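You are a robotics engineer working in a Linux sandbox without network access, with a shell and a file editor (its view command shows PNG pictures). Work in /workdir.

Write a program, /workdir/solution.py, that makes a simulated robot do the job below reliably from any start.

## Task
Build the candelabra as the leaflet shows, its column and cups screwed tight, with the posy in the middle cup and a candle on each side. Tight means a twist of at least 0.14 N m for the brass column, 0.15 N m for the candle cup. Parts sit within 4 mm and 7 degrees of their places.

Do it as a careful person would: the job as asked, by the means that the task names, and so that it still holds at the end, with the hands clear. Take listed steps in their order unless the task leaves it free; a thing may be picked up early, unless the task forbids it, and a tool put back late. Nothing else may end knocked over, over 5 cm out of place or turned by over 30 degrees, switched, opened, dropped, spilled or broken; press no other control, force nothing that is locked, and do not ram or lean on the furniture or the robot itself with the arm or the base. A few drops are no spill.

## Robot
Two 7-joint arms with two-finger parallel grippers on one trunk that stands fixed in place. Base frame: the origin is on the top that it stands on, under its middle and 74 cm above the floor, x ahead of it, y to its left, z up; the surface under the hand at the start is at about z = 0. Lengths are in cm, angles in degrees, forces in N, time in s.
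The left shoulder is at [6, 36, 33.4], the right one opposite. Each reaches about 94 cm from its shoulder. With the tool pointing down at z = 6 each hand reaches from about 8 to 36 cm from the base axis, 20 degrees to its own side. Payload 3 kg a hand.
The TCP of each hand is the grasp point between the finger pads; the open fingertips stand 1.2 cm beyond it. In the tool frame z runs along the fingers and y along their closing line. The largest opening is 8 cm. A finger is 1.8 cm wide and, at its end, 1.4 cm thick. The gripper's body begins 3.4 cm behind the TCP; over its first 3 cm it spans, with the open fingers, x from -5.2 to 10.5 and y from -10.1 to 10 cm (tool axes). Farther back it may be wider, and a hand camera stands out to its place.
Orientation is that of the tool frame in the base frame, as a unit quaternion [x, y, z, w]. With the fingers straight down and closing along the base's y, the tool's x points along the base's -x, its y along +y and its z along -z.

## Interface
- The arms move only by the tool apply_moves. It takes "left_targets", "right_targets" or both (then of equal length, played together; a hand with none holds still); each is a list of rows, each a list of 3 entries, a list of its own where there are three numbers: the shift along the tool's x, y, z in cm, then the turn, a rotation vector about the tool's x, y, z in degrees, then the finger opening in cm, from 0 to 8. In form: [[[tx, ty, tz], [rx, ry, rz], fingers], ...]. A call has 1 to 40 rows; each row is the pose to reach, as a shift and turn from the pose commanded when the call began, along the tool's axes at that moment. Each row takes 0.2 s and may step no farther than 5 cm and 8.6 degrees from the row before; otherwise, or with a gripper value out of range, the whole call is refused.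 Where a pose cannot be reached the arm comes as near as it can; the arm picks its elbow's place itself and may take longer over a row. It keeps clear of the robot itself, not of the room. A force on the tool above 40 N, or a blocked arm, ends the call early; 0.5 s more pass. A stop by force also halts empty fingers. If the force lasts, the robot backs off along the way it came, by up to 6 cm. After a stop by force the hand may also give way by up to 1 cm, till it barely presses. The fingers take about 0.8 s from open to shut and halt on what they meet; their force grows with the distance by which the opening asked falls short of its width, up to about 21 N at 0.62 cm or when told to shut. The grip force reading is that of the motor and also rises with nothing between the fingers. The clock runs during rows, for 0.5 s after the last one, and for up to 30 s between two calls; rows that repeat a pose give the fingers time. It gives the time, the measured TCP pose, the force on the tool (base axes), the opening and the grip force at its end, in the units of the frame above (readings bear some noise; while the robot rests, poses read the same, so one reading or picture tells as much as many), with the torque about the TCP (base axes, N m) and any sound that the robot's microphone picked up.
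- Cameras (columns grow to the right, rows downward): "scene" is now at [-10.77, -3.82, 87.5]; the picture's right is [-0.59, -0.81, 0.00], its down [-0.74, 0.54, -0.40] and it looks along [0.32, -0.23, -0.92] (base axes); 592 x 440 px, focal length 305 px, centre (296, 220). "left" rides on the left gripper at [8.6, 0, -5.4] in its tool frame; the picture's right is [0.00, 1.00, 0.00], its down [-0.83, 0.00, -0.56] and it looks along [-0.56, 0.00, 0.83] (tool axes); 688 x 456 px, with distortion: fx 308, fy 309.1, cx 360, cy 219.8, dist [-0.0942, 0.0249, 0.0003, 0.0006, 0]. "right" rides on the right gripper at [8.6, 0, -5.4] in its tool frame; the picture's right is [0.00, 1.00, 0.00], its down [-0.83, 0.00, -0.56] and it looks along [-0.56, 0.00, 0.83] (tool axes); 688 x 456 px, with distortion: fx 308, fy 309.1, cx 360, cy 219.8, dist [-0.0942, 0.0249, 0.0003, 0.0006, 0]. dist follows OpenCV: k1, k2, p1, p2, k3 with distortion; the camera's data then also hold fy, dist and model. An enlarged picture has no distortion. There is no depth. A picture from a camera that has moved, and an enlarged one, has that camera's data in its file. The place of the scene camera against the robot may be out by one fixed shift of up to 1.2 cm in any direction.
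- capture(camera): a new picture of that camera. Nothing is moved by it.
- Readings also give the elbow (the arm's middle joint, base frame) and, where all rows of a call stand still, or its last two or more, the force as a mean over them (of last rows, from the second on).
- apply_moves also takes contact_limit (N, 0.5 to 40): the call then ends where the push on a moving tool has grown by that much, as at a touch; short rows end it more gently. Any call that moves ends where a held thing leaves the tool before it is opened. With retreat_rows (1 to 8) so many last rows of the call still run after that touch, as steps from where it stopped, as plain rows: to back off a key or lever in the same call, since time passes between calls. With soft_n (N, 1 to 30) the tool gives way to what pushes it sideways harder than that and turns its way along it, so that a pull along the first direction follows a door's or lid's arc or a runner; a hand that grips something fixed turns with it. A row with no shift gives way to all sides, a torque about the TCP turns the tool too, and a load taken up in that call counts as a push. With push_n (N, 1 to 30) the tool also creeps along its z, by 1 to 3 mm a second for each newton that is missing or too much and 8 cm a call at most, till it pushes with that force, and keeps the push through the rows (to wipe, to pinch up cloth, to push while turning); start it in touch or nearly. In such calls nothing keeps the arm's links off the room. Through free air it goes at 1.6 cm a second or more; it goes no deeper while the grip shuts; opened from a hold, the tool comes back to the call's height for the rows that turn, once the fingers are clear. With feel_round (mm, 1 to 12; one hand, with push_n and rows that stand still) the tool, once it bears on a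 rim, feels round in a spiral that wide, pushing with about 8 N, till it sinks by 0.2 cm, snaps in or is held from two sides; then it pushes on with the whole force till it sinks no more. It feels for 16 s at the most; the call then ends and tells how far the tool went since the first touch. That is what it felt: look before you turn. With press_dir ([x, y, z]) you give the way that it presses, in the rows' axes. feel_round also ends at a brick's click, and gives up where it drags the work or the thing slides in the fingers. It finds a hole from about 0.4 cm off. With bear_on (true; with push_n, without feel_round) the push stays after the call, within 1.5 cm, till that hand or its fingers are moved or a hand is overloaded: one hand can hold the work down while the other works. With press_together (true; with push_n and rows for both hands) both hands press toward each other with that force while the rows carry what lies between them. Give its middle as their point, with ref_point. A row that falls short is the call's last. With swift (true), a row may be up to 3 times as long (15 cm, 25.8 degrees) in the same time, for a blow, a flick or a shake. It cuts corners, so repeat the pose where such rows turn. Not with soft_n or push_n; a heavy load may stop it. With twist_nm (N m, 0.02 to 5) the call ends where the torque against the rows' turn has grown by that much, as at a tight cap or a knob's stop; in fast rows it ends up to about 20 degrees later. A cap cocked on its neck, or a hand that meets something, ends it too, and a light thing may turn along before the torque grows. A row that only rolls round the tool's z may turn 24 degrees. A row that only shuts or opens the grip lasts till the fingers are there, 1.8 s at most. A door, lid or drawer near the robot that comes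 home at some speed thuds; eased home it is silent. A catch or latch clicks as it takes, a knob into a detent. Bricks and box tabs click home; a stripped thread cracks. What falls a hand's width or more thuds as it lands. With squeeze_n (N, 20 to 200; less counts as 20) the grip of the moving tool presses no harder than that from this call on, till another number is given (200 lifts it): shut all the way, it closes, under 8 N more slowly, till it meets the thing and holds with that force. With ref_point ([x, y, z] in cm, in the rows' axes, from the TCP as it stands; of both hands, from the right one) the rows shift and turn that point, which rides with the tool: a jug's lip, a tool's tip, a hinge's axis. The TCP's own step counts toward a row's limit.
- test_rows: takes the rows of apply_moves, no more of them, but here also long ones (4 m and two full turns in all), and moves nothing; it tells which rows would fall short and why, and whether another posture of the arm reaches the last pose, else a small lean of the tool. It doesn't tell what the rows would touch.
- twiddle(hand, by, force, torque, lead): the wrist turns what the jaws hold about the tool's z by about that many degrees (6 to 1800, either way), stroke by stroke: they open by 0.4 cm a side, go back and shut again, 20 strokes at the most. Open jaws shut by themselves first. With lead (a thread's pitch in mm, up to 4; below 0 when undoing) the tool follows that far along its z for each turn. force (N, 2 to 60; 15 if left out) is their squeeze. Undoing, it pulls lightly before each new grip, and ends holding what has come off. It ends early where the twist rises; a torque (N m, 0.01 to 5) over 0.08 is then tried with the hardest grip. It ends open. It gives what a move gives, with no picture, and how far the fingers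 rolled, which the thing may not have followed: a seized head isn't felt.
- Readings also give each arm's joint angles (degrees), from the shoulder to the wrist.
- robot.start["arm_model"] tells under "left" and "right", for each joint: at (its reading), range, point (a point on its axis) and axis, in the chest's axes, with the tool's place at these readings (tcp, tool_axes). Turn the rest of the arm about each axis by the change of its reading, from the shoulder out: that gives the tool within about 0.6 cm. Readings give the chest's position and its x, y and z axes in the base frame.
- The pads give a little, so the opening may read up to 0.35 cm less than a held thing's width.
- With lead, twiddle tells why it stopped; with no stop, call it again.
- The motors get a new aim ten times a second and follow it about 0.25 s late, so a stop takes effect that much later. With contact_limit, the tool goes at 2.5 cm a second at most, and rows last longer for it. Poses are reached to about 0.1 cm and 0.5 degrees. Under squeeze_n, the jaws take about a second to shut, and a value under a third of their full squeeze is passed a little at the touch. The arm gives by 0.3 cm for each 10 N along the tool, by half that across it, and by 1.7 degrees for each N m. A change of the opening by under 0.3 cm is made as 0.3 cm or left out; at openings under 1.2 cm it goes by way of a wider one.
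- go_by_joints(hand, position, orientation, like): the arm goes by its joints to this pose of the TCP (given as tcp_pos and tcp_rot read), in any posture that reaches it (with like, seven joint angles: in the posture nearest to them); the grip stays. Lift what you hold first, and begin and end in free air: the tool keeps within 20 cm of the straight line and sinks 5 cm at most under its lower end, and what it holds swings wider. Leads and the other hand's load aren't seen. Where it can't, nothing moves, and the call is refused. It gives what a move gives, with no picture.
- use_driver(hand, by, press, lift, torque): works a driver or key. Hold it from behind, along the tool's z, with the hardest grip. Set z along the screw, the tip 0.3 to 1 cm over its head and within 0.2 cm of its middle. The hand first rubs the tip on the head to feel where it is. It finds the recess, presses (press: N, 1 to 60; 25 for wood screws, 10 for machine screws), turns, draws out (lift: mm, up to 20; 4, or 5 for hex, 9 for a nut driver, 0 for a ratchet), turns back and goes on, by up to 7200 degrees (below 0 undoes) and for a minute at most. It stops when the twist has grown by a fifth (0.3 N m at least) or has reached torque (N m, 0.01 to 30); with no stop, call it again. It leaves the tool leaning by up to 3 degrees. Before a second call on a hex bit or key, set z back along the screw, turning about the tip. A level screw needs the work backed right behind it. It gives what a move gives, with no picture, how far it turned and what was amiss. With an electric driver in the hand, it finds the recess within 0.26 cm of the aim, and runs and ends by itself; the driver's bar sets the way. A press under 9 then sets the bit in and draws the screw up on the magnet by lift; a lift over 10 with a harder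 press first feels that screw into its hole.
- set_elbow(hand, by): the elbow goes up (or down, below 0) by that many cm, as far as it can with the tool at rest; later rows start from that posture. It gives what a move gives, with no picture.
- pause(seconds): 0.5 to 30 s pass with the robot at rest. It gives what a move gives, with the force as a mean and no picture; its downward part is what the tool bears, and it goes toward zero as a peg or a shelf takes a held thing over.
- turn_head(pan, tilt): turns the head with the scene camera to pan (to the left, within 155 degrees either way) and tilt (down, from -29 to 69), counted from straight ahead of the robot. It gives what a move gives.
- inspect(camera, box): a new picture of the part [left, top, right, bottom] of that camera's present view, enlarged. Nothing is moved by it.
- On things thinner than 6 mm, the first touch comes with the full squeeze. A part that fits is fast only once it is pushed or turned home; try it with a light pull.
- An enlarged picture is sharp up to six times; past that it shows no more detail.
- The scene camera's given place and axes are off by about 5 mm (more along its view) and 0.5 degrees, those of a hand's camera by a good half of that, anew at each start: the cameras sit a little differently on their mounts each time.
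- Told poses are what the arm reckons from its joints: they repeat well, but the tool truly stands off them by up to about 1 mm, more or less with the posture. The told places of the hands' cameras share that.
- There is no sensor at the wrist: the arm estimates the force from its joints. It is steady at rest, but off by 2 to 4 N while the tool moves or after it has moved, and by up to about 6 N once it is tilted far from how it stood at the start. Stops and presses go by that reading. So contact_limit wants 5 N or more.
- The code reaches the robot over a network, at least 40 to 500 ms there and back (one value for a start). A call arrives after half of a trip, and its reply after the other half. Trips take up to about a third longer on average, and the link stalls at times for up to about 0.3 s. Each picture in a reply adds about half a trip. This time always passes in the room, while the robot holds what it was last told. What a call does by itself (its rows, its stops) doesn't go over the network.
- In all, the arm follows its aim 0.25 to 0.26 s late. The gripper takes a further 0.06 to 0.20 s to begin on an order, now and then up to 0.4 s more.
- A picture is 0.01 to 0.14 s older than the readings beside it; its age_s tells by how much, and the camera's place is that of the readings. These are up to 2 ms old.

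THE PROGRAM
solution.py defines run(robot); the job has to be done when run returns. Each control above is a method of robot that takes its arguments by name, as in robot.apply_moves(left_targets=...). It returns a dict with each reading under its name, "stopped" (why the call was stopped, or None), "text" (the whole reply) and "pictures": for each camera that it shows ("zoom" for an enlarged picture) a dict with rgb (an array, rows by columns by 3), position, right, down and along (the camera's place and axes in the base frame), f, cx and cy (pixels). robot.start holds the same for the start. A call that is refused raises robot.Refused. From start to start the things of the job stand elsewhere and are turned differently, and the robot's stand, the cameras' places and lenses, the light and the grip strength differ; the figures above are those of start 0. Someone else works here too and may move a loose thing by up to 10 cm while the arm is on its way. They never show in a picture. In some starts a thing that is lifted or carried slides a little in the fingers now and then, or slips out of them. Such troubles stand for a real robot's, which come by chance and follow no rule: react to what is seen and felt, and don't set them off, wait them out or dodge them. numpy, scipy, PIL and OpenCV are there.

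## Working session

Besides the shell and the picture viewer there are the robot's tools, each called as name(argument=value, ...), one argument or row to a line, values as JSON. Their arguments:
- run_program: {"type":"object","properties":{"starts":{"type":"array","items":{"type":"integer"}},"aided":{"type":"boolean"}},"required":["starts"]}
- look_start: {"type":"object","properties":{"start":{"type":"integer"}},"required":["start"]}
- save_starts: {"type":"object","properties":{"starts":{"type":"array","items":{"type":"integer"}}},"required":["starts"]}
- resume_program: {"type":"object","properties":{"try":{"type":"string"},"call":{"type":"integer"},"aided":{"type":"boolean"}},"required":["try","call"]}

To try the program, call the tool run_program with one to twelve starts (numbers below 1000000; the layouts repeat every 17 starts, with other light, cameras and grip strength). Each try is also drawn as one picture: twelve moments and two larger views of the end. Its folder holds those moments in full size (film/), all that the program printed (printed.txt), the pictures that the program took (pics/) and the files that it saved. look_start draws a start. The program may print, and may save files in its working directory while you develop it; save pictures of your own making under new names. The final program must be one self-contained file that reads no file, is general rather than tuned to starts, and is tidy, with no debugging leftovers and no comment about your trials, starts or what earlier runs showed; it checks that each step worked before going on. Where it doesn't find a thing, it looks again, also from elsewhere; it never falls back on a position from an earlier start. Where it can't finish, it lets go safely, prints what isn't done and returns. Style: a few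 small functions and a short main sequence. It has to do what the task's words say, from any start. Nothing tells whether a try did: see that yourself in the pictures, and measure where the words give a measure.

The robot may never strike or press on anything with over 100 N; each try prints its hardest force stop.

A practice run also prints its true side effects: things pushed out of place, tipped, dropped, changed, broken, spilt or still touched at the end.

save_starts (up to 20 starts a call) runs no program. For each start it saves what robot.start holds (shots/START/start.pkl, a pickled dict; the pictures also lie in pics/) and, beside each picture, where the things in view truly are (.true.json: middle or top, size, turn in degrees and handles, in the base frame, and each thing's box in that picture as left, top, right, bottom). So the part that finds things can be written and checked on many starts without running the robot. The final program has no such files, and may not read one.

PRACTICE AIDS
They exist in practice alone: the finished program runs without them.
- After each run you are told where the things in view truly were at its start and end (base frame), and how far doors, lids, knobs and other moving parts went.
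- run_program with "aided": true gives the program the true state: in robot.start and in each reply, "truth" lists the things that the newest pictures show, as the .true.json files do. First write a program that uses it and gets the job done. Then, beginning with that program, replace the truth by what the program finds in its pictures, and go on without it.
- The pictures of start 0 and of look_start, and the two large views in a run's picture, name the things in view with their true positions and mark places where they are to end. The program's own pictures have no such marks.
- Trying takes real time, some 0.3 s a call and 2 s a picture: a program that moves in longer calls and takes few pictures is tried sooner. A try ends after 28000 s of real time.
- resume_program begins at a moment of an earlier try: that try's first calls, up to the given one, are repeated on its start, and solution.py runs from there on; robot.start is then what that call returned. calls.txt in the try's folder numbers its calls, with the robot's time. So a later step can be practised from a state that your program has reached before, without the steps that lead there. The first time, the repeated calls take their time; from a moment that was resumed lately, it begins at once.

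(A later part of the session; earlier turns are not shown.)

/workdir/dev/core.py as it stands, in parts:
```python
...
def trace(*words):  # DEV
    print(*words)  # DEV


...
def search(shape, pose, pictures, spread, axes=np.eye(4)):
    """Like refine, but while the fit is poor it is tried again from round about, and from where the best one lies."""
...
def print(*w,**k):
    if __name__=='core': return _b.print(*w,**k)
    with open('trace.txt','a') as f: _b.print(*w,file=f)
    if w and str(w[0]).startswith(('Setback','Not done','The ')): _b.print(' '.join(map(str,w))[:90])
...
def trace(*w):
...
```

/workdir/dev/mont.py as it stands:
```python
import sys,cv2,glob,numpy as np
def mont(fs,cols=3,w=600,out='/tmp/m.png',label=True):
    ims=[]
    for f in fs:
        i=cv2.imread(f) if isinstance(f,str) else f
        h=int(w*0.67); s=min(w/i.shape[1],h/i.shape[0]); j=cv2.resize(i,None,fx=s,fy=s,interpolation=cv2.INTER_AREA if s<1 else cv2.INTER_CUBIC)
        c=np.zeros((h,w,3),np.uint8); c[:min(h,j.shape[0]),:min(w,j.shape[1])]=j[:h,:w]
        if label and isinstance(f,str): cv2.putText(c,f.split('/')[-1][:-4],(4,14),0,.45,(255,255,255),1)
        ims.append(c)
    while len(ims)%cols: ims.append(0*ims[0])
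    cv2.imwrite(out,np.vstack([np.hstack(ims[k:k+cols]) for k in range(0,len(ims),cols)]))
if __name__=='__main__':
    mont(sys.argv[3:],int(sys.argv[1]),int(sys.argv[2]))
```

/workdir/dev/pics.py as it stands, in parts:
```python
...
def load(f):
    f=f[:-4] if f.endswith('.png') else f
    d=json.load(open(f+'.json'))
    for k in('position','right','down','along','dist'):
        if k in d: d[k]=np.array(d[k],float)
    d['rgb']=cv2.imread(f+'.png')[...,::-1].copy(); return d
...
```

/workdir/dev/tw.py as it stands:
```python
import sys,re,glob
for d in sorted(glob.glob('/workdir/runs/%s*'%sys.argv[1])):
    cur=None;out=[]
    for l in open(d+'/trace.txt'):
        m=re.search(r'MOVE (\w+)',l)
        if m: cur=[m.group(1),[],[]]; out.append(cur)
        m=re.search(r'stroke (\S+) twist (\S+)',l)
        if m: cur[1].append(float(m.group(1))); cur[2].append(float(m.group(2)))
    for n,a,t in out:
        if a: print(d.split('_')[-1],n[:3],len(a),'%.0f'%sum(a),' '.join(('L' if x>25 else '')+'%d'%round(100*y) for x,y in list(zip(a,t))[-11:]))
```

View /tmp/m.png

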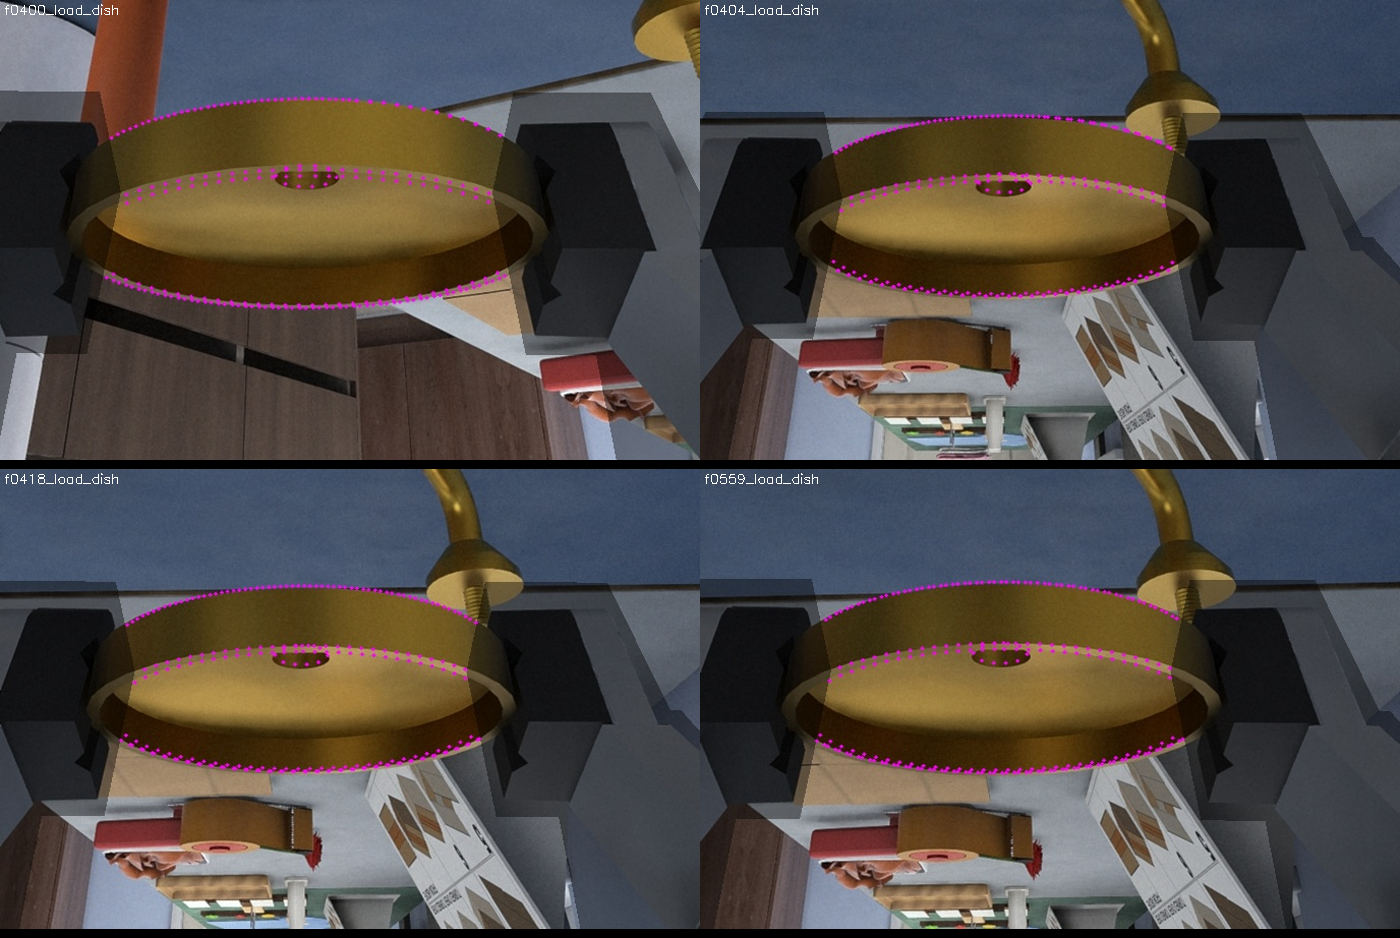

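```bash
cd /workdir && dev/lg 038_start45 330 380 800 stroke,yaw,support,lowered | cut -c1-330; echo; dev/lg 038_start46 200 220 640 stroke,yaw,survey
```

```text
[ 384] gap 5.01 5.2
[ 389] load dish [27.83 4.81 18.16] moved [-0.03 0.01 -0.04] 0.6deg q 0.78 x 5.01 err [-0.07 0.01 0.06]
[ 394] load dish [27.72 4.77 18.15] moved [-0.13 -0.04 -0.05] 0.7deg q 0.81 x 5.01 err [-0.18 -0.03 -0.05]
[ 407] load dish [27.88 4.81 18.21] moved [0.02 0.01 0.01] 0.1deg q 0.78 x 5.01 err [-0.22 0.01 -0.09]
[ 432] load dish [27.83 4.79 18.19] moved [-0.02 -0.01 -0.01] 0.1deg q 0.80 x 5.01 err [-0.27 -0.01 -0.01]
Setback: the dish does not go into its place
[ 497] survey 496.8 [('dish', 28.4, 34.9, 2.1, 0), ('dish', 21.7, 37.0, 2.2, 0), ('cup', 35.0, 26.0, 2.5, 0), ('cup', 25.8, 27.8, 2.5, 0), ('cup', 19.9, 30.5, 2.5, 0), ('candle', 25.5, -17.2, 7.1, 0), ('candle', 32.0, -18.9, 7.1, 0), ('posy', 11.8, -16.6, 1.9, 78)]
[ 497] MOVE dish [35.2 33.1 2.2] right lean -15 z1.0 -> 0.0 cost 10.8 cpu 271
 >> go_by_joints heard: thud
Setback: the dish slipped from the fingers
[ 564] survey 563.7 [('dish', 36.9, -55.4, 0.6, 180), ('dish', 28.3, 35.0, 2.1, 0), ('dish', 21.7, 37.0, 2.1, 0), ('cup', 19.7, 30.7, 2.5, 0), ('cup', 34.9, 26.0, 2.5, 0), ('cup', 25.6, 27.8, 2.5, 0), ('candle', 25.3, -17.1, 7.1, 0), ('candle', 31.9, -18.9, 7.1, 0), ('posy', 11.7, -16.6, 1.9, 78)]
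[ 564] MOVE dish [28.3 35. 2.1] left lean 35 z0.9 -> 0.0 cost 7.0 cpu 289
[ 592] look dish [28.43 35.06 2.19] moved [0.1 0.04 0.05] 0.0deg q 0.99 x 0.95 err [ 0.03 -0.04 -0.01]
[ 600] gap 4.96 5.2
[ 605] astray left [-14. 0. 14. -0. 0. 0. -0.] None
[ 606] load dish [27.74 4.64 18.16] moved [ 0.04 -0.05 -0.04] 0.3deg q 0.94 x 4.96 err [-0.06 -0.06 0.06]
[ 621] load dish [27.71 0.69 18.19] moved [ 0. -0. -0.01] 0.1deg q 0.93 x 4.96 err [-0.09 0.09 -0.01]
[ 631] sight dish [27.79 4.78 14.11] moved [-0.03 -0.01 0.06] 0.2deg q 0.91 x 0.99 err [-0.01 -0.02 0.01]
Setback: no way to bring a dish to its place
[ 706] there dish 0.0 0.93
[ 706] survey 705.6 [('dish', 36.8, -55.5, 0.6, 180), ('dish', 21.5, 37.0, 2.1, 0), ('cup', 19.7, 30.6, 2.5, 0), ('cup', 34.9, 26.0, 2.5, 0), ('cup', 25.6, 27.9, 2.5, 0), ('candle', 31.9, -18.9, 7.1, 0), ('candle', 25.3, -17.2, 7.1, 0), ('posy', 11.6, -16.6, 1.9, 78)]
Setback: no way to bring a dish to its place
[ 788] there dish 0.0 0.93
[ 788] survey 787.7 [('dish', 36.9, -55.3, 0.5, 180), ('dish', 21.6, 37.0, 2.1, 0), ('cup', 34.8, 26.0, 2.5, 0), ('cup', 19.7, 30.7, 2.5, 0), ('cup', 25.6, 27.8, 2.5, 0), ('candle', 25.4, -17.1, 7.1, 0), ('candle', 32.0, -18.9, 7.1, 0), ('posy', 11.8, -16.6, 1.9, 78)]
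Setback: no way to bring a dish to its place

[ 222] sight foot [22.22 -2.98 1.68] moved [-0.01 0.07 -0.1 ] 0.1deg q 0.93 x 0.97 err [ 0.02 0.12 -0.02]
[ 222] on stud [ 0.02 -0.02 0.51] [-0.01 0.03 0.41]
[ 223] sight column [22.22 -3.03 6.59] moved [-0.01 0.03 0.14] 0.0deg q 0.97 x 0.85 err [ 0.02 0.07 -0.01]
[ 361] MOVE branch [ 41.2 -11.9 3.6] right lean 15 z4.3 -> 0.0 cost 5.8 cpu 136
[ 366] look branch [ 41.08 -11.77 3.53] moved [-0.07 0.13 -0.03] 0.0deg q 0.96 x 0.91 err [0.08 0.03 0.03]
[ 371] gap 1.78 1.8
[ 376] load branch [22.38 -2.95 16.76] moved [ 0.11 -0.08 0.54] 11.6deg q 0.69 x 1.78 err [-0.42 0.55 1.06]
[ 378] support column [22.27 -2.87 6.15] moved [-0. -0. 0.05] 0.0deg q 0.88 x 0.00 err [-0.03 0.13 0.05]
[ 378] load branch [18.26 -2.86 16.27] moved [-0. 0.01 0.05] 0.4deg q 0.73 x 1.78 err [-0.34 0.34 1.27]
[ 383] lowered 3.29 [ 2.2 0.5 -1. ] row 4 (right hand): touch
[ 385] lowered 3.29 [ 1.7 0.2 -2.5] row 4 (right hand): touch
[ 402] felt [-0.07 0.09 3.25] None
[ 406] support column [22.17 -2.84 6.14] moved [-0.09 0.03 0.04] 0.1deg q 0.85 x 0.00 err [-0.13 0.16 0.04]
[ 406] load branch [18.26 -2.85 16.29] moved [-0.01 0.02 0.07] 0.7deg q 0.75 x 1.78 err [-0.34 0.35 1.29]
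[ 411] lowered 3.34 [ 0.3 -0.9 -1.2] row 3 (right hand): touch
[ 412] lowered 3.31 [ 0.2 -0.5 -1.9] row 4 (right hand): touch
[ 424] felt [-0.3 0.42 2.1 ] row 2 (right hand): it sank and bears again, or is held from two sides
[ 428] support column [22.28 -2.8 6.13] moved [0.11 0.04 0.03] 0.1deg q 0.90 x 0.00 err [-0.02 0.2 0.03]
[ 428] load branch [18.24 -2.75 16.51] moved [-0.03 0.12 0.28] 4.7deg q 0.71 x 1.78 err [-0.26 0.55 1.51]
[ 434] lowered 3.27 [ 0.5 -0.5 0.5] row 6 (right hand): touch
[ 435] lowered 3.31 [ 0.6 0.1 -2.2] row 4 (right hand): touch
[ 452] felt [-0.28 -0.05 3.27] None
Setback: the branch does not go into its place
[ 510] MOVE branch [ 41.1 -11.8 3.5] right lean 15 z4.3 -> 0.0 cost 10.4 cpu 156
[ 525] load branch [22.23 -2.57 17.47] moved [-0.16 0.27 0.34] 0.4deg q 0.37 x 1.78 err [-0.67 0.93 1.47]
[ 528] support column [22.24 -2.89 6.11] moved [-0.13 0.06 0.01] 0.0deg q 0.80 x 0.00 err [-0.06 0.11 0.01]
[ 528] load branch [18.39 -2.94 16.5 ] moved [0.01 0.01 0.27] 5.5deg q 0.69 x 1.78 err [-0.41 0.66 1.5 ]
[ 533] lowered 3.37 [-0.7 1.2 -1.7] row 5 (right hand): touch
[ 534] lowered 3.38 [-0.5 0.2 -3.2] row 3 (right hand): touch
[ 551] felt [-0.37 0.64 3.27] None
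[ 555] support column [22.34 -2.83 6.1 ] moved [ 0.09 0.06 -0. ] 0.1deg q 0.68 x 0.00 err [ 0.04 0.17 -0. ]
[ 555] load branch [18.67 -3.25 16.14] moved [ 0.3 -0.3 -0.08] 7.3deg q 0.44 x 1.76 err [-0.03 0.25 1.14]
[ 561] lowered 3.32 [-0.3 0.8 -0.5] row 4 (right hand): touch
[ 562] lowered 3.34 [ 0.5 0.9 -2.8] row 3 (right hand): touch
[ 579] felt [-0.2 0.17 3.28] None
[ 583] support column [22.3 -2.88 6.12] moved [-0.03 -0.04 0.02] 0.0deg q 0.25 x 0.00 err [-0. 0.12 0.02]
[ 585] support column [18.88 -2.56 6.2 ] moved [-3.45 0.27 0.1 ] 0.0deg q 0.39 x 0.00 err [-3.42 0.44 0.1 ]
[ 586] support column [22.31 -2.91 6.12] moved [-0.02 -0.07 0.02] 0.0deg q 0.26 x 0.00 err [0.01 0.09 0.02]
Setback: the column is not where it was seen
 >> go_by_joints heard: thud
Setback: the branch slipped from the fingers
```

```bash
cd /workdir && dev/lg 038_start41 250 0 330 stroke,yaw; python3 dev/mont.py 3 560 runs/038_start46/f036*_look_branch.jpg runs/038_start46/f037*_load_branch.jpg runs/038_start46/f042*_load_branch.jpg runs/038_start46/f052*_load_branch.jpg
```

```text
[ 1] left mount [-0.2 0.13 -0.35 0.08 -0.1 0.1 ]
[ 5] right mount [ 0.08 -0.04 -0.61 0.04 -0.1 0.17]
[ 78] survey 78.5 [('foot', 24.1, 0.3, 1.6, 0), ('branch', 30.9, 13.8, 3.5, 0), ('dish', 38.5, 30.7, 2.1, 0), ('dish', 32.0, 33.2, 2.1, 0), ('dish', 25.4, 35.7, 2.1, 0), ('column', 11.1, -2.6, 1.4, 92), ('cup', 3.7, 19.8, 1.7, 0), ('cup', 36.0, 24.1,
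[ 78] site [24.1 0.3] 165 stays 2.76 7 12
[ 78] MOVE column [11.1 -2.6 1.4] left lean 99 z2.9 -> ('station', array([ 38.5, -17.2, 2.4])) cost -1.8 cpu 139
[ 123] look column [11.22 -2.32 1.4 ] moved [ 0.12 0.24 -0.02] 0.2deg q 0.91 x 0.89 err [-0.08 -0.02 0. ]
[ 130] gap 2.12 2.6
Setback: the column slipped from the fingers
[ 200] survey 199.8 [('branch', 31.0, 13.8, 3.5, 0), ('dish', 38.5, 30.7, 2.1, 0), ('dish', 31.9, 33.0, 2.1, 0), ('dish', 25.3, 35.7, 2.1, 0), ('cup', 3.7, 19.8, 1.7, 0), ('cup', 36.1, 24.4, 2.5, 0), ('cup', 29.6, 26.9, 2.5, 0), ('candle', 23.3, -11.
Setback: no column is seen
[ 288] survey 288.0 [('branch', 31.0, 13.9, 3.5, 0), ('dish', 38.5, 30.6, 2.1, 0), ('dish', 32.0, 33.0, 2.1, 0), ('dish', 25.4, 35.6, 2.1, 0), ('cup', 3.6, 19.9, 1.7, 0), ('cup', 36.1, 24.1, 2.5, 0), ('cup', 29.6, 26.6, 2.5, 0), ('candle', 16.5, -12.
Setback: no column is seen
```

View /tmp/m.png

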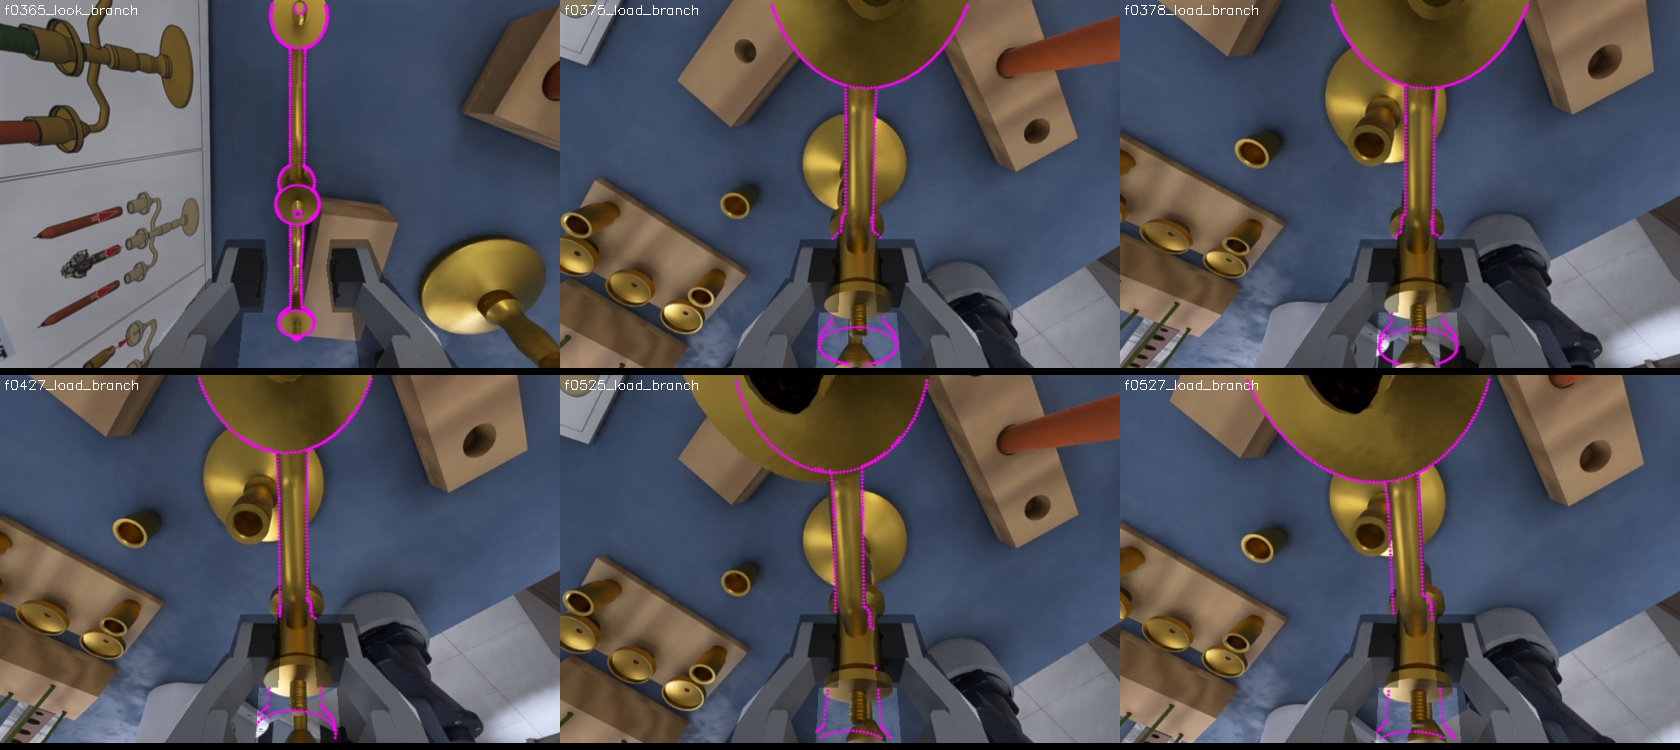

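```bash
cd /workdir && dev/lg 038_start49 190 560 1250 yaw,survey,there | grep -v "load dish\|support seat\|gap " | cut -c1-190; python3 dev/tw.py 038_start49 | cut -c1-400
```

```text
[ 598] lowered 0.47 [-1.6 1.8 -0.5] row 13 (left hand): touch
[ 601] lowered -0.26 [-2.5 1.3 1.5] row 10 (left hand): touch
[ 604] sight dish [20.25 -4.52 14.16] moved [ 0.05 0.07 -0.09] 0.1deg q 0.97 x 0.93 err [0.05 0.08 0.16]
[ 604] MOVE dish [22.6 33.3 2.2] right lean -15 z1.0 -> 8.8 cost 7.0 cpu 303
[ 618] astray left [-20. -0. 18. 0. 1. -0. -1.] None
[ 621] astray left [-19. -0. 18. 0. 0. 0. -0.] None
[ 622] astray left [-19. -0. 18. 0. 0. -0. -0.] None
[ 624] astray left [-36. 0. 37. -0. -0. 0. -0.] None
[ 637] look dish [22.68 33.33 2.17] moved [0.12 0.04 0.02] 0.0deg q 0.78 x 0.90 err [-0.02 0.03 -0.03]
[ 671] lowered -0.44 [ 1.1 -0.8 2.8] None
[ 673] sight dish [32.63 7.71 14.05] moved [ 0.2 -0.13 -0.02] 0.1deg q 0.82 x 0.93 err [ 0.03 0.01 -0.05]
[ 673] MOVE cup [36. 25.3 2.5] left lean 0 z2.5 -> -8.8 cost 3.1 cpu 313
[ 695] look cup [36.12 25.31 2.55] moved [0.09 0.03 0.05] 0.0deg q 0.95 x 0.86 err [ 0.02 -0.09 0.05]
[ 712] load cup [20.04 -4.41 19.4 ] moved [0.06 0.03 0.05] 0.5deg q 0.88 x 2.84 err [0.14 0.09 0.1 ]
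[ 717] support dish [20.21 -4.5 14.21] moved [ 0.23 -0.06 0.06] 0.2deg q 0.56 x 0.00 err [0.21 0. 0.11]
[ 725] support dish [20.17 -4.49 14.08] moved [ 0.19 -0.06 -0.07] 0.8deg q 0.82 x 0.00 err [ 0.17 0.01 -0.02]
[ 732] support dish [20.16 -4.5 14.07] moved [-0.02 -0. -0.01] 0.5deg q 0.59 x 0.00 err [ 0.16 0. -0.03]
[ 732] tip [-0.03 -0.04 -0.02] 0.76
[ 732] load cup [19.98 -4.42 19.36] moved [0. 0.02 0.01] 0.2deg q 0.92 x 2.84 err [0.08 0.08 0.16]
[ 738] lowered -0.01 [-0.1 2.4 1.1] row 10 (left hand): touch
[ 742] sight dish [20. -4.63 14. ] moved [-0.12 -0.1 -0.06] 0.3deg q 0.82 x 0.78 err [0.2 0.07 0.4 ]
[ 742] on stud [ 0.07 -0.07 0.39] [-0.03 -0.05 0.33]
[ 743] sight cup [21.13 -3.44 16.06] moved [1.01 1.09 0.41] 6.2deg q 0.38 x 0.90 err [0.93 0.66 0.46]
 >> apply_moves heard: thud, thud
[ 750] stroke 44.9 twist 0.03 F [ 0.4 -0.3 0.4] [21. -3.57 14.37] 6.2 spring -0.1 abs 0.01
[ 750] sight cup [22.08 -3.91 15.98] moved [ 0.96 -0.47 -0.08] 3.8deg q 0.19 x 0.11 err [ -5.72 -13.21 14.28]
[ 750] sight cup [22.53 -3.94 15.97] moved [ 1.41 -0.5 -0.09] 0.1deg q 0.27 x 0.06 err [ -5.27 -13.24 14.27]
Setback: the cup is not in its place
[ 809] MOVE cup [22.1 26.5 2.5] right lean 0 z2.5 -> 8.8 cost 3.0 cpu 343
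[ 834] astray left [-19. -0. 20. 1. -0. -0. -0.] None
[ 841] look cup [22.17 26.54 2.51] moved [0.11 0.02 0.02] 0.0deg q 0.99 x 0.75 err [-0.03 0.04 0.01]
[ 858] load cup [32.16 7.95 19.37] moved [ 0. -0.02 0.02] 0.1deg q 0.98 x 2.84 err [ 0.06 -0.05 0.07]
[ 864] support dish [32.14 7.96 14.11] moved [-0.01 -0.01 -0.04] 0.3deg q 0.86 x 0.00 err [-0.06 -0.04 0.11]
[ 864] tip [ 0.09 0.05 -0.01] 0.9
[ 864] load cup [32.16 7.98 19.35] moved [-0. 0. 0.] 0.1deg q 0.97 x 2.84 err [-0.04 -0.02 0.05]
[ 868] lowered -0.04 [ 1.9 -0.6 3.9] None
[ 872] sight dish [32.16 7.98 13.91] moved [-0.08 -0.03 -0.19] 1.5deg q 0.98 x 0.83 err [-0.04 -0.02 -0.09]
[ 872] on stud [-0.05 0.07 0.37] [ 0. -0. 0.19]
[ 874] sight cup [32.5 8.3 15.3] moved [ 0.26 0.28 -0.4 ] 3.0deg q 0.98 x 0.77 err [ 0. -0. -0.1]
[ 880] stroke 90.0 twist 0.0 F [-2.2 -1.6 0. ] [32.44 8.23 13.6 ] 3.0 spring 0.0 abs -0.04
[ 887] stroke 90.2 twist 0.04 F [-0.7 -2.1 0. ] [32.5 8.26 13.73] 3.1 spring -0.14 abs -0.06
[ 893] stroke 90.1 twist -0.02 F [-0.4 -0.6 0. ] [32.49 8.27 13.69] 3.3 spring 0.0 abs -0.15
[ 899] stroke 90.0 twist 0.0 F [ 0.4 -0.1 0. ] [32.5 8.28 13.7 ] 3.5 spring 0.0 abs 0.06
[ 906] stroke 90.1 twist -0.03 F [-0.4 -0.3 0.5] [32.45 8.25 13.62] 3.5 spring 0.0 abs -0.15
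[ 912] stroke 89.9 twist -0.01 F [-0.1 0.1 0.2] [32.43 8.23 13.59] 3.6 spring 0.11 abs -0.16
[ 918] stroke 90.0 twist -0.04 F [-0.2 -0.2 0. ] [32.47 8.24 13.6 ] 3.5 spring -0.11 abs -0.09
[ 925] stroke 89.8 twist -0.02 F [ 0.1 0.3 -0.1] [32.47 8.23 13.61] 3.5 spring 0.0 abs -0.21
[ 931] stroke 89.9 twist 0.02 F [1. 0.2 0.2] [32.47 8.22 13.59] 3.5 spring 0.0 abs 0.0
[ 938] stroke 90.2 twist -0.02 F [ 0.2 -0.1 -0.1] [32.44 8.24 13.54] 3.5 spring -0.14 abs 0.01
[ 944] stroke 90.0 twist 0.02 F [0.5 0.4 0.1] [32.46 8.23 13.54] 3.4 spring 0.0 abs -0.01
[ 950] stroke 90.0 twist -0.05 F [-1. -0.2 -0.1] [32.45 8.22 13.51] 3.5 spring -0.11 abs -0.19
[ 957] stroke 90.2 twist -0.01 F [-0.3 -0.5 0.1] [32.53 8.25 13.48] 3.5 spring -0.11 abs -0.19
[ 963] stroke 89.9 twist -0.01 F [ 0.1 -0.2 0.1] [32.53 8.25 13.42] 3.3 spring 0.0 abs -0.11
[ 969] stroke 89.7 twist 0.11 F [-0.7 -2.4 0.1] [32.51 8.24 13.39] 3.2 spring 0.5 abs 0.07
[ 976] stroke 19.4 twist 0.31 F [ 2.7 -1. 0.1] [32.52 8.24 13.36] 3.4 spring 0.6 abs 0.17
[ 982] stroke 19.4 twist 0.49 F [ 1.4 -4.9 3.1] [32.55 8.15 13.33] 3.7 spring -0.37 abs 0.35
Setback: no way to bring a cup to its place
Setback: no way to bring a cup to its place
[ 1156] MOVE cup [-3.3 7.4 1.5] left lean 63 z2.4 -> ('station', array([22. , 16.5, 3. ])) cost 19.5 cpu 496
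[ 1201] astray left [ -5. 14. -10. 1. 18. -12. -4.] None
[ 1210] look cup [-2.75 7.3 1.46] moved [ 0.53 -0.06 0.01] 1.2deg q 0.21 x 0.81 err [ 0.35 -0.3 -0.04]
Setback: the cup is not where it was seen
[ 1219] astray left [ -5. 14. -9. 1. 18. -11. -4.] None
start49 col 21 1452 L-2 L3 L-1 L2 L3 24 -2 5 21 18 26
start49 cup 1 45 L3
start49 cup 17 1389 L-4 L-2 L2 L-2 L2 L-5 L-1 L-1 L11 31 49
start49 cup 17 1389 L0 L14 L-7 L3 L-2 L-2 L4 L2 L10 20 52
```

```bash
cd /workdir && python3 - <<'EOF'
import re,glob
for d in sorted(glob.glob('runs/03[78]_start*')):
    out=[];cur=None
    for l in open(d+'/trace.txt'):
        if 'MOVE' in l:
            cur=[]; m=re.search(r'MOVE (\w+).*-> (\S+)',l); 
            if m and m.group(1)=='cup' and 'station' not in l: out.append((m.group(2),cur))
        m=re.search(r'stroke .*\] (\S+) spring',l) or re.search(r'stroke .*\] (\S+)$',l)
        if m and cur is not None: cur.append(float(m.group(1)))
    print(d[5:],' | '.join('%s: %.1f..%.1f max %.1f'%(x,c[0],c[-1],max(c)) for x,c in out if c))
EOF
dev/lg 038_start49 190 300 560 yaw,survey,there,stroke | grep -v "load dish\|support seat\|gap " | cut -c1-190;  python3 dev/mont.py 2 800 runs/038_start49/f073[12]_support_dish.jpg runs/038_start49/f074[0-3]_sight*.jpg runs/038_start49/f0717*
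```

```text
037_start0 -8.8: 0.7..2.8 max 2.8 | 8.8: 0.0..0.3 max 0.4 | 0.0: 0.2..0.3 max 0.5
037_start1 
037_start13 -8.8: 1.8..3.0 max 3.3 | 8.8: 0.3..0.1 max 0.4 | 0.0: 0.5..0.4 max 0.6
037_start14 
037_start16 -8.8: 1.0..3.5 max 3.5 | 8.8: 0.4..0.3 max 0.7 | 0.0: 0.8..0.7 max 0.9
037_start2 -8.8: 0.9..3.4 max 3.7 | 8.8: 0.5..0.5 max 1.8 | 0.0: 0.6..0.4 max 0.6
037_start3 -8.8: 0.6..3.2 max 3.2 | 8.8: 0.3..0.2 max 1.0 | 0.0: 0.2..0.1 max 0.4
037_start4 -8.8: 1.2..2.9 max 3.4 | 8.8: 0.3..0.4 max 0.5 | 0.0: 0.2..0.4 max 0.5
037_start7 -8.8: 0.8..2.9 max 2.9 | 8.8: 0.1..0.2 max 0.3 | 0.0: 0.4..0.6 max 1.0
037_start9 -8.8: 1.8..2.7 max 3.7 | 8.8: 0.1..0.2 max 0.4 | 0.0: 0.2..0.1 max 0.5
038_start35 -8.8: 1.3..2.7 max 3.4 | 8.8: 0.4..0.1 max 0.6 | 0.0: 0.3..0.3 max 0.6
038_start39 -8.8: 1.4..2.8 max 3.3 | 8.8: 0.2..0.2 max 0.5 | 0.0: 0.5..0.4 max 0.6
038_start40 
038_start41 
038_start42 -8.8: 1.7..3.2 max 3.8 | 8.8: 0.3..0.1 max 0.7 | 0.0: 0.1..0.2 max 0.6
038_start44 -8.8: 1.9..3.2 max 3.6 | 8.8: 0.0..0.0 max 0.5 | 0.0: 0.2..0.3 max 0.5
038_start45 
038_start46 
038_start48 -8.8: 0.9..2.9 max 2.9 | 8.8: 0.0..0.4 max 0.7 | 0.0: 0.3..0.6 max 0.7
038_start49 -8.8: 6.2..6.2 max 6.2 | 8.8: 3.0..3.7 max 3.7 | 0.0: 3.4..3.4 max 3.9
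[ 303] load column [26.48 1.49 10.05] moved [0.01 0.01 0.05] 0.2deg q 0.95 x 2.50 err [-0.02 -0.01 0.05]
[ 308] support foot [26.51 1.54 1.72] moved [0.04 0.05 0.02] 0.1deg q 0.84 x 0.00 err [0.01 0.04 0.02]
[ 308] tip [-0.01 -0. 0.01] 0.84
[ 308] load column [26.47 1.48 10. ] moved [-0. 0. 0.] 0.2deg q 0.99 x 2.50 err [-0.03 -0.02 0. ]
[ 313] lowered -0.02 [ 0.7 -2.6 -0.1] row 10 (right hand): touch
[ 316] sight foot [26.46 1.58 1.66] moved [-0.04 0.05 -0.07] 0.1deg q 0.92 x 0.97 err [ 0.06 0.08 -0.04]
[ 316] on stud [ 0.01 -0.03 0.52] [-0.07 0.04 0.45]
[ 318] sight column [26.42 1.55 6.58] moved [-0.08 0.02 0.18] 0.1deg q 0.95 x 0.84 err [ 0.02 0.05 -0.02]
[ 461] MOVE branch [17.8 -5. 3.6] right lean 15 z4.3 -> 0.0 cost 5.8 cpu 276
[ 465] astray right [-15. -0. 16. 0. 2. -0. -1.] None
[ 466] look branch [17.81 -4.86 3.49] moved [ 0.05 0.09 -0.08] 0.0deg q 0.94 x 0.86 err [ 0.01 -0.06 -0.01]
[ 476] load branch [26.3 1.6 16.18] moved [ 0.03 0.03 -0.04] 0.3deg q 0.86 x 1.76 err [-0.1 -0. -0.02]
[ 477] support column [26.3 1.57 6.18] moved [0.03 0.01 0.08] 0.2deg q 0.91 x 0.00 err [-0. -0.03 0.08]
[ 477] load branch [26.27 5.57 16.23] moved [-0. 0. 0.] 0.1deg q 0.81 x 1.76 err [-0.03 0.07 0.03]
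[ 486] lowered -0.16 [-0.9 -0.1 -1.2] row 30 (right hand): touch
[ 490] sight branch [26.27 1.53 10.98] moved [-0.02 -0.06 -0.12] 0.3deg q 0.91 x 0.91 err [-0.03 0.03 -0.02]
[ 490] MOVE dish [36.6 32.2 2.1] left lean 15 z1.0 -> 0.0 cost 5.5 cpu 281
[ 508] look dish [36.69 32.23 2.25] moved [0.1 0.05 0.11] 0.0deg q 0.88 x 0.92 err [-0.01 0.13 0.05]
[ 547] lowered -0.08 [-2.2 0.9 1.9] row 19 (left hand): touch
[ 550] sight dish [26.33 1.66 14.19] moved [-0.02 -0.01 -0.05] 0.2deg q 0.96 x 0.95 err [0.03 0.16 0.09]
[ 550] MOVE dish [29.5 32.7 2.1] left lean 15 z1.0 -> -8.8 cost 6.4 cpu 292
[ 558] look dish [29.73 32.85 2.24] moved [0.21 0.16 0.09] 0.0deg q 0.90 x 0.94 err [0.03 0.15 0.04][ WARN:0@0.017] global loadsave.cpp:275 findDecoder imread_('runs/038_start49/f0717*'): can't open/read file: check file path/integrity
Traceback (most recent call last):
  File "/workdir/dev/mont.py", line 13, in <module>
    mont(sys.argv[3:],int(sys.argv[1]),int(sys.argv[2]))
    ~~~~^^^^^^^^^^^^^^^^^^^^^^^^^^^^^^^^^^^^^^^^^^^^^^^^
  File "/workdir/dev/mont.py", line 6, in mont
    h=int(w*0.67); s=min(w/i.shape[1],h/i.shape[0]); j=cv2.resize(i,None,fx=s,fy=s,interpolation=cv2.INTER_AREA if s<1 else cv2.INTER_CUBIC)
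                           ^^^^^^^
AttributeError: 'NoneType' object has no attribute 'shape'
```

View /tmp/m.png

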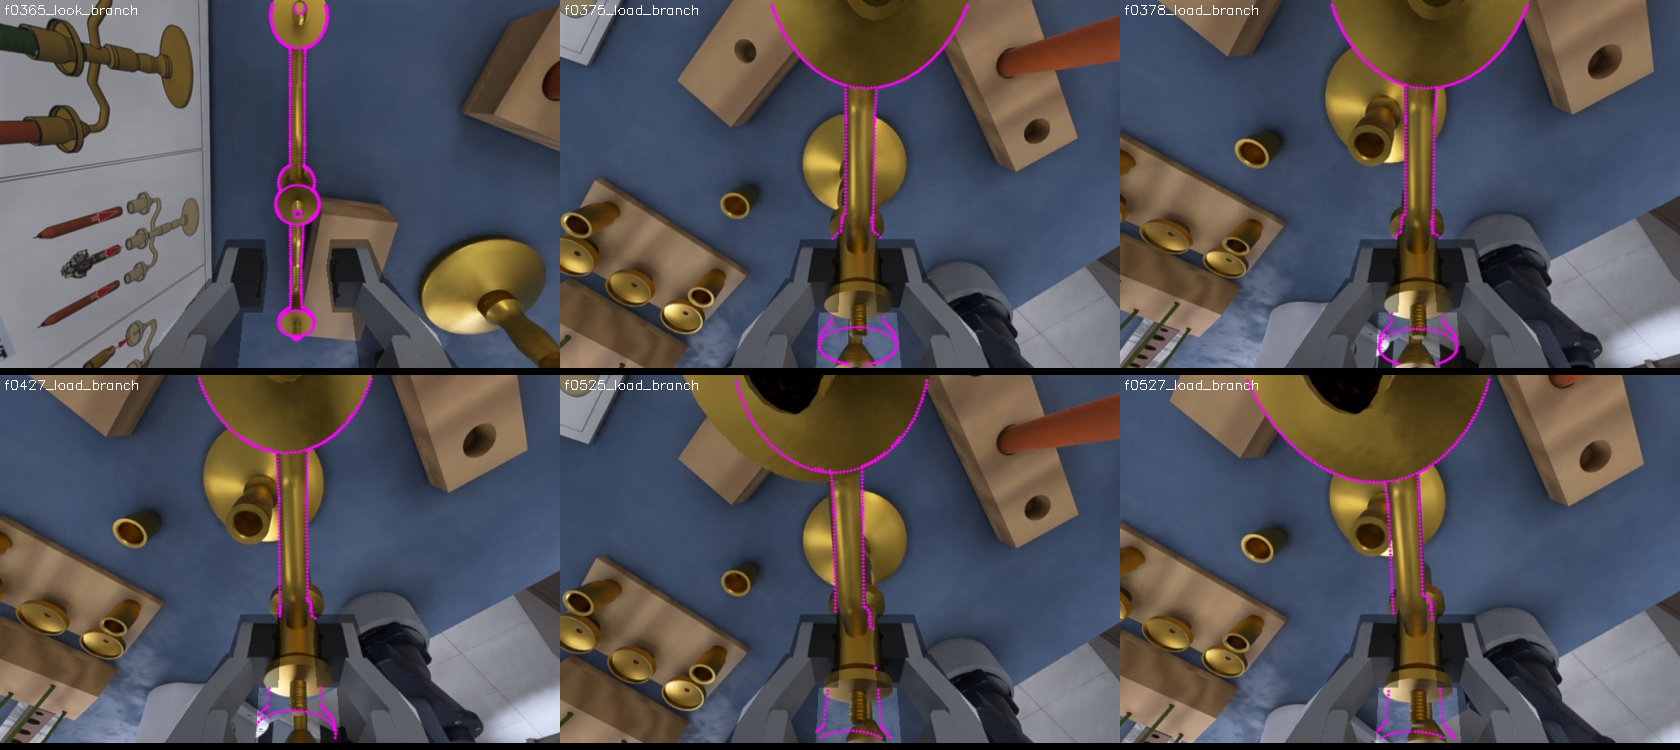

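```bash
cd /workdir && sed -i 's/mont(sys.argv\[3:\]/mont([f for f in sys.argv[3:] if __import__("os").path.exists(f)]/' dev/mont.py; ls runs/038_start49/f07[1-5]*; python3 dev/mont.py 2 850 runs/038_start49/f073[12]_support_dish.jpg runs/038_start49/f073[12]_load*.jpg runs/038_start49/f074[0-3]_sight*.jpg;  grep -h "on stud" runs/03[78]_start*/trace.txt | awk '{print}' | sed 's/.*on stud//' | sort -k3 | wc -l; python3 - <<'EOF'
import re,glob
for d in sorted(glob.glob('/workdir/runs/03[78]_start*')):
    L=open(d+'/trace.txt').read().split('\n'); out=[]
    for i,l in enumerate(L):
        if 'on stud' in l and 'dish' in L[i-1]:
            v=[float(x) for x in re.findall(r'-?\d+\.\d*',l.split('on stud')[1])]
            q=re.search(r'q (\S+)',L[i-1]).group(1); e=[float(x) for x in re.findall(r'-?\d+\.\d*',L[i-1].split('err')[1])]
            low=[re.search(r'lowered (\S+)',k).group(1)+('t' if 'touch' in k else '') for k in L[i-3:i] if 'lowered' in k]
            out.append('%s z%.2f/%.2f q%s e%.2f'%(','.join(low),v[2],v[5],q,e[2]))
    if out: print(d[14:],' | '.join(out))
EOF
```

```text
runs/038_start49/f0711_load_cup.jpg
runs/038_start49/f0716_support_dish.jpg
runs/038_start49/f0724_support_dish.jpg
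runs/038_start49/f0731_load_cup.jpg
runs/038_start49/f0731_support_dish.jpg
runs/038_start49/f0741_sight_dish.jpg
runs/038_start49/f0743_sight_cup.jpg
runs/038_start49/f0750_sight_cup.jpg
60
037_start0 0.02 z0.37/0.33 q0.89 e-0.04 | -0.05 z0.32/0.19 q0.87 e-0.05 | 0.07 z0.38/0.44 q0.83 e-0.03
037_start13 0.01 z0.37/0.37 q0.96 e0.05 | -0.09 z0.40/0.19 q0.66 e0.01 | 0.12t,0.12t z0.38/0.46 q0.96 e-0.07
037_start16 0.01 z0.39/0.36 q0.94 e0.01 | -0.13 z0.40/0.19 q0.85 e0.00 | 0.09t z0.40/0.43 q0.89 e-0.04
037_start2 0.03 z0.37/0.32 q0.93 e0.06 | -0.13 z0.42/0.19 q0.66 e-0.03 | 0.07t z0.37/0.41 q0.92 e-0.00
037_start3 -0.07 z0.38/0.27 q0.87 e0.03 | -0.06 z0.43/0.19 q0.66 e0.03 | -0.01 z0.36/0.37 q0.86 e0.04
037_start4 0.03t z0.39/0.37 q0.97 e0.06 | -0.04 z0.48/0.19 q0.97 e-0.07 | 0.08 z0.38/0.45 q0.93 e0.01
037_start7 -0.03 z0.39/0.32 q0.94 e-0.01 | -0.14 z0.42/0.19 q0.66 e0.06 | 0.07t z0.37/0.41 q0.83 e-0.05
037_start9 0.11t,0.13t z0.38/0.47 q0.95 e0.05 | -0.1 z0.31/0.16 q0.92 e0.12 | 0.17t,0.17t z0.45/0.51 q0.91 e-0.09
038_start35 0.01 z0.37/0.36 q0.95 e0.13 | -0.07 z0.43/0.19 q0.64 e0.01 | 0.03 z0.38/0.40 q0.87 e0.04
038_start39 0.06t z0.39/0.40 q0.92 e0.04 | -0.15 z0.31/0.19 q0.81 e0.11 | 0.14t,0.14t z0.40/0.48 q0.94 e-0.03
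038_start42 0.03t z0.36/0.37 q0.88 e-0.10 | -0.18 z0.43/0.19 q0.81 e0.08 | -0.07 z0.36/0.19 q0.93 e-0.05
038_start44 0.15t,0.08 z0.32/0.34 q0.94 e0.24 | -0.08t z0.48/0.26 q0.74 e-0.12 | 0.06t z0.41/0.40 q0.91 e-0.06
038_start48 0.11t,0.14t z0.35/0.62 q0.92 e0.17 | -0.08 z0.43/0.14 q0.69 e0.09 | 0.28t,0.28t z0.61/0.62 q0.90 e0.11 | 0.29t,0.29t z0.57/0.63 q0.90 e0.13
038_start49 -0.01t z0.39/0.33 q0.82 e0.40 | -0.04 z0.37/0.19 q0.98 e-0.09 | 0.0t z0.34/0.39 q0.95 e0.10
```

View /tmp/m.png

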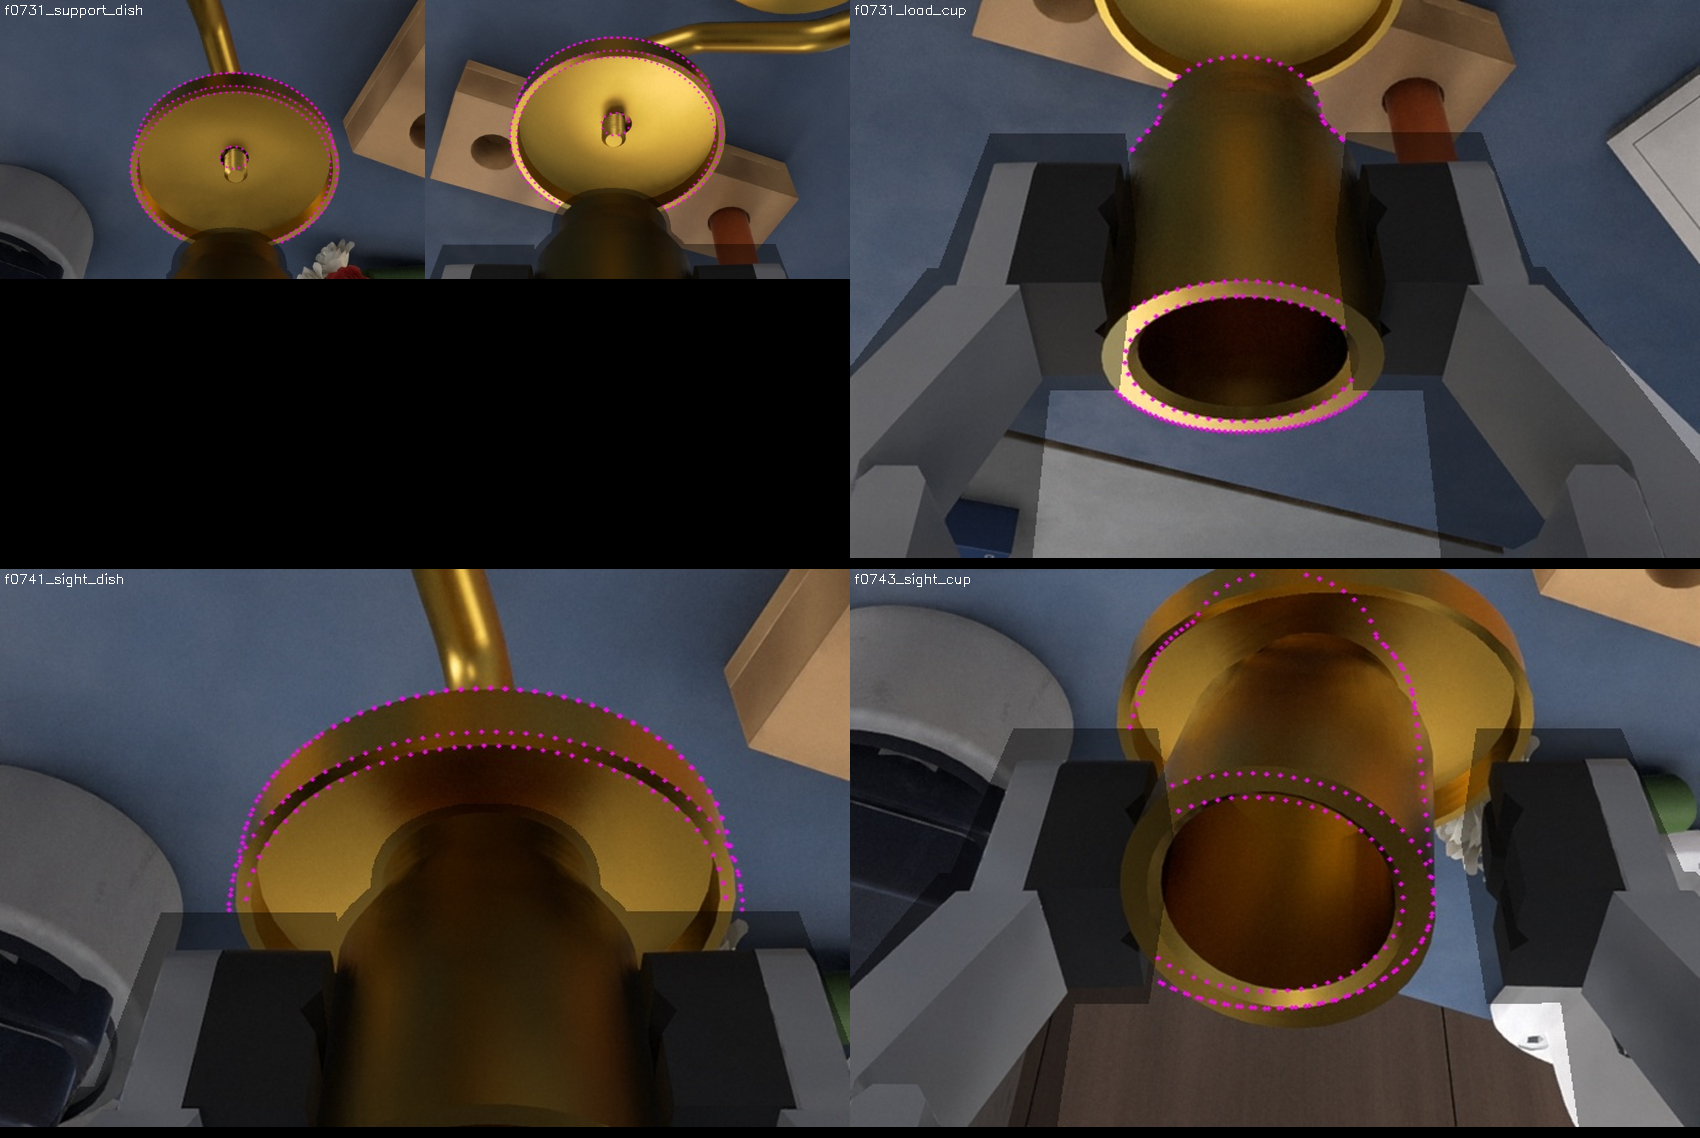

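```bash
cd /workdir && grep -h mount runs/038_start49/trace.txt; head -c 700 runs/038_start49/pics/$(ls runs/038_start49/pics | grep zoom.json | sed -n 30p); echo; grep -n "" runs/038_start49/calls.txt | sed -n 400,403p | cut -c1-200; cat > /tmp/q.py <<'EOF'
from mock import *
import json
run='038_start49'
f=open(f'/workdir/runs/{run}/calls.pkl','rb'); C=[]
while 1:
    try: C.append(pickle.load(f))
    except EOFError: break
print(C[0][2].keys())
for i,(c,a,r) in enumerate(C):
    if 711<r['t']<744: print(i+1,c,round(r['t'],2),np.array(r['left_tcp_pos']),Rotation.from_quat(r['left_tcp_rot']).as_euler('ZYX',True).round(2),np.array(r['left_wrist_force']),np.round(r['left_joint angles']))
EOF
./py /tmp/q.py | cut -c1-220; ls runs/038_start49/pics | sed -n 200,260p | grep json | tr '\n' ' '
```

```text
[    2]   left mount [-0.    0.12 -0.15  0.07 -0.05  0.1 ]
[    4]   right mount [ 0.17  0.23  0.56 -0.11  0.05  0.14]
{"position": [26.43, -7.07, 17.99], "right": [-1.0, -0.0003, 0.0009], "down": [0.0004, 0.8297, 0.5581], "along": [-0.001, 0.5581, -0.8297], "f": 399.7, "cx": 356.5, "cy": 118.4, "age_s": 0.03}
400:400 684.2 s go_by_joints
401:401 686.0 s go_by_joints
402:402 687.9 s go_by_joints
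403:403 690.0 s go_by_joints
dict_keys(['stopped', 't', 'left_tcp_pos', 'left_tcp_rot', 'left_wrist_force', 'left_ft_torque', 'left_finger_gap', 'left_grasp_force', 'left_joint angles', 'left_elbow', 'right_tcp_pos', 'right_tcp_rot', 'right_wrist_fo
354_zoom.json 356_zoom.json 358_zoom.json 360_zoom.json 361_zoom.json 367_zoom.json 372_zoom.json 381_zoom.json 383_zoom.json 385_zoom.json 387_zoom.json 390_zoom.json 392_zoom.json 394_zoom.json 395_zoom.json 402_zoom.json 418_zoom.json 430_zoom.json 432_zoom.json 434_zoom.json 435_zoom.json 441_zoom.json 452_zoom.json 461_zoom.json 463_zoom.json 465_zoom.json 467_zoom.json 470_zoom.json 472_zoom.json 474_zoom.json Traceback (most recent call last):
  File "/tmp/q.py", line 10, in <module>
    if 711<r['t']<744: print(i+1,c,round(r['t'],2),np.array(r['left_tcp_pos']),Rotation.from_quat(r['left_tcp_rot']).as_euler('ZYX',True).round(2),np.array(r['left_wrist_force']),np.round(r['left_joint angles']))
           ~^^^^^
KeyError: 't'
```

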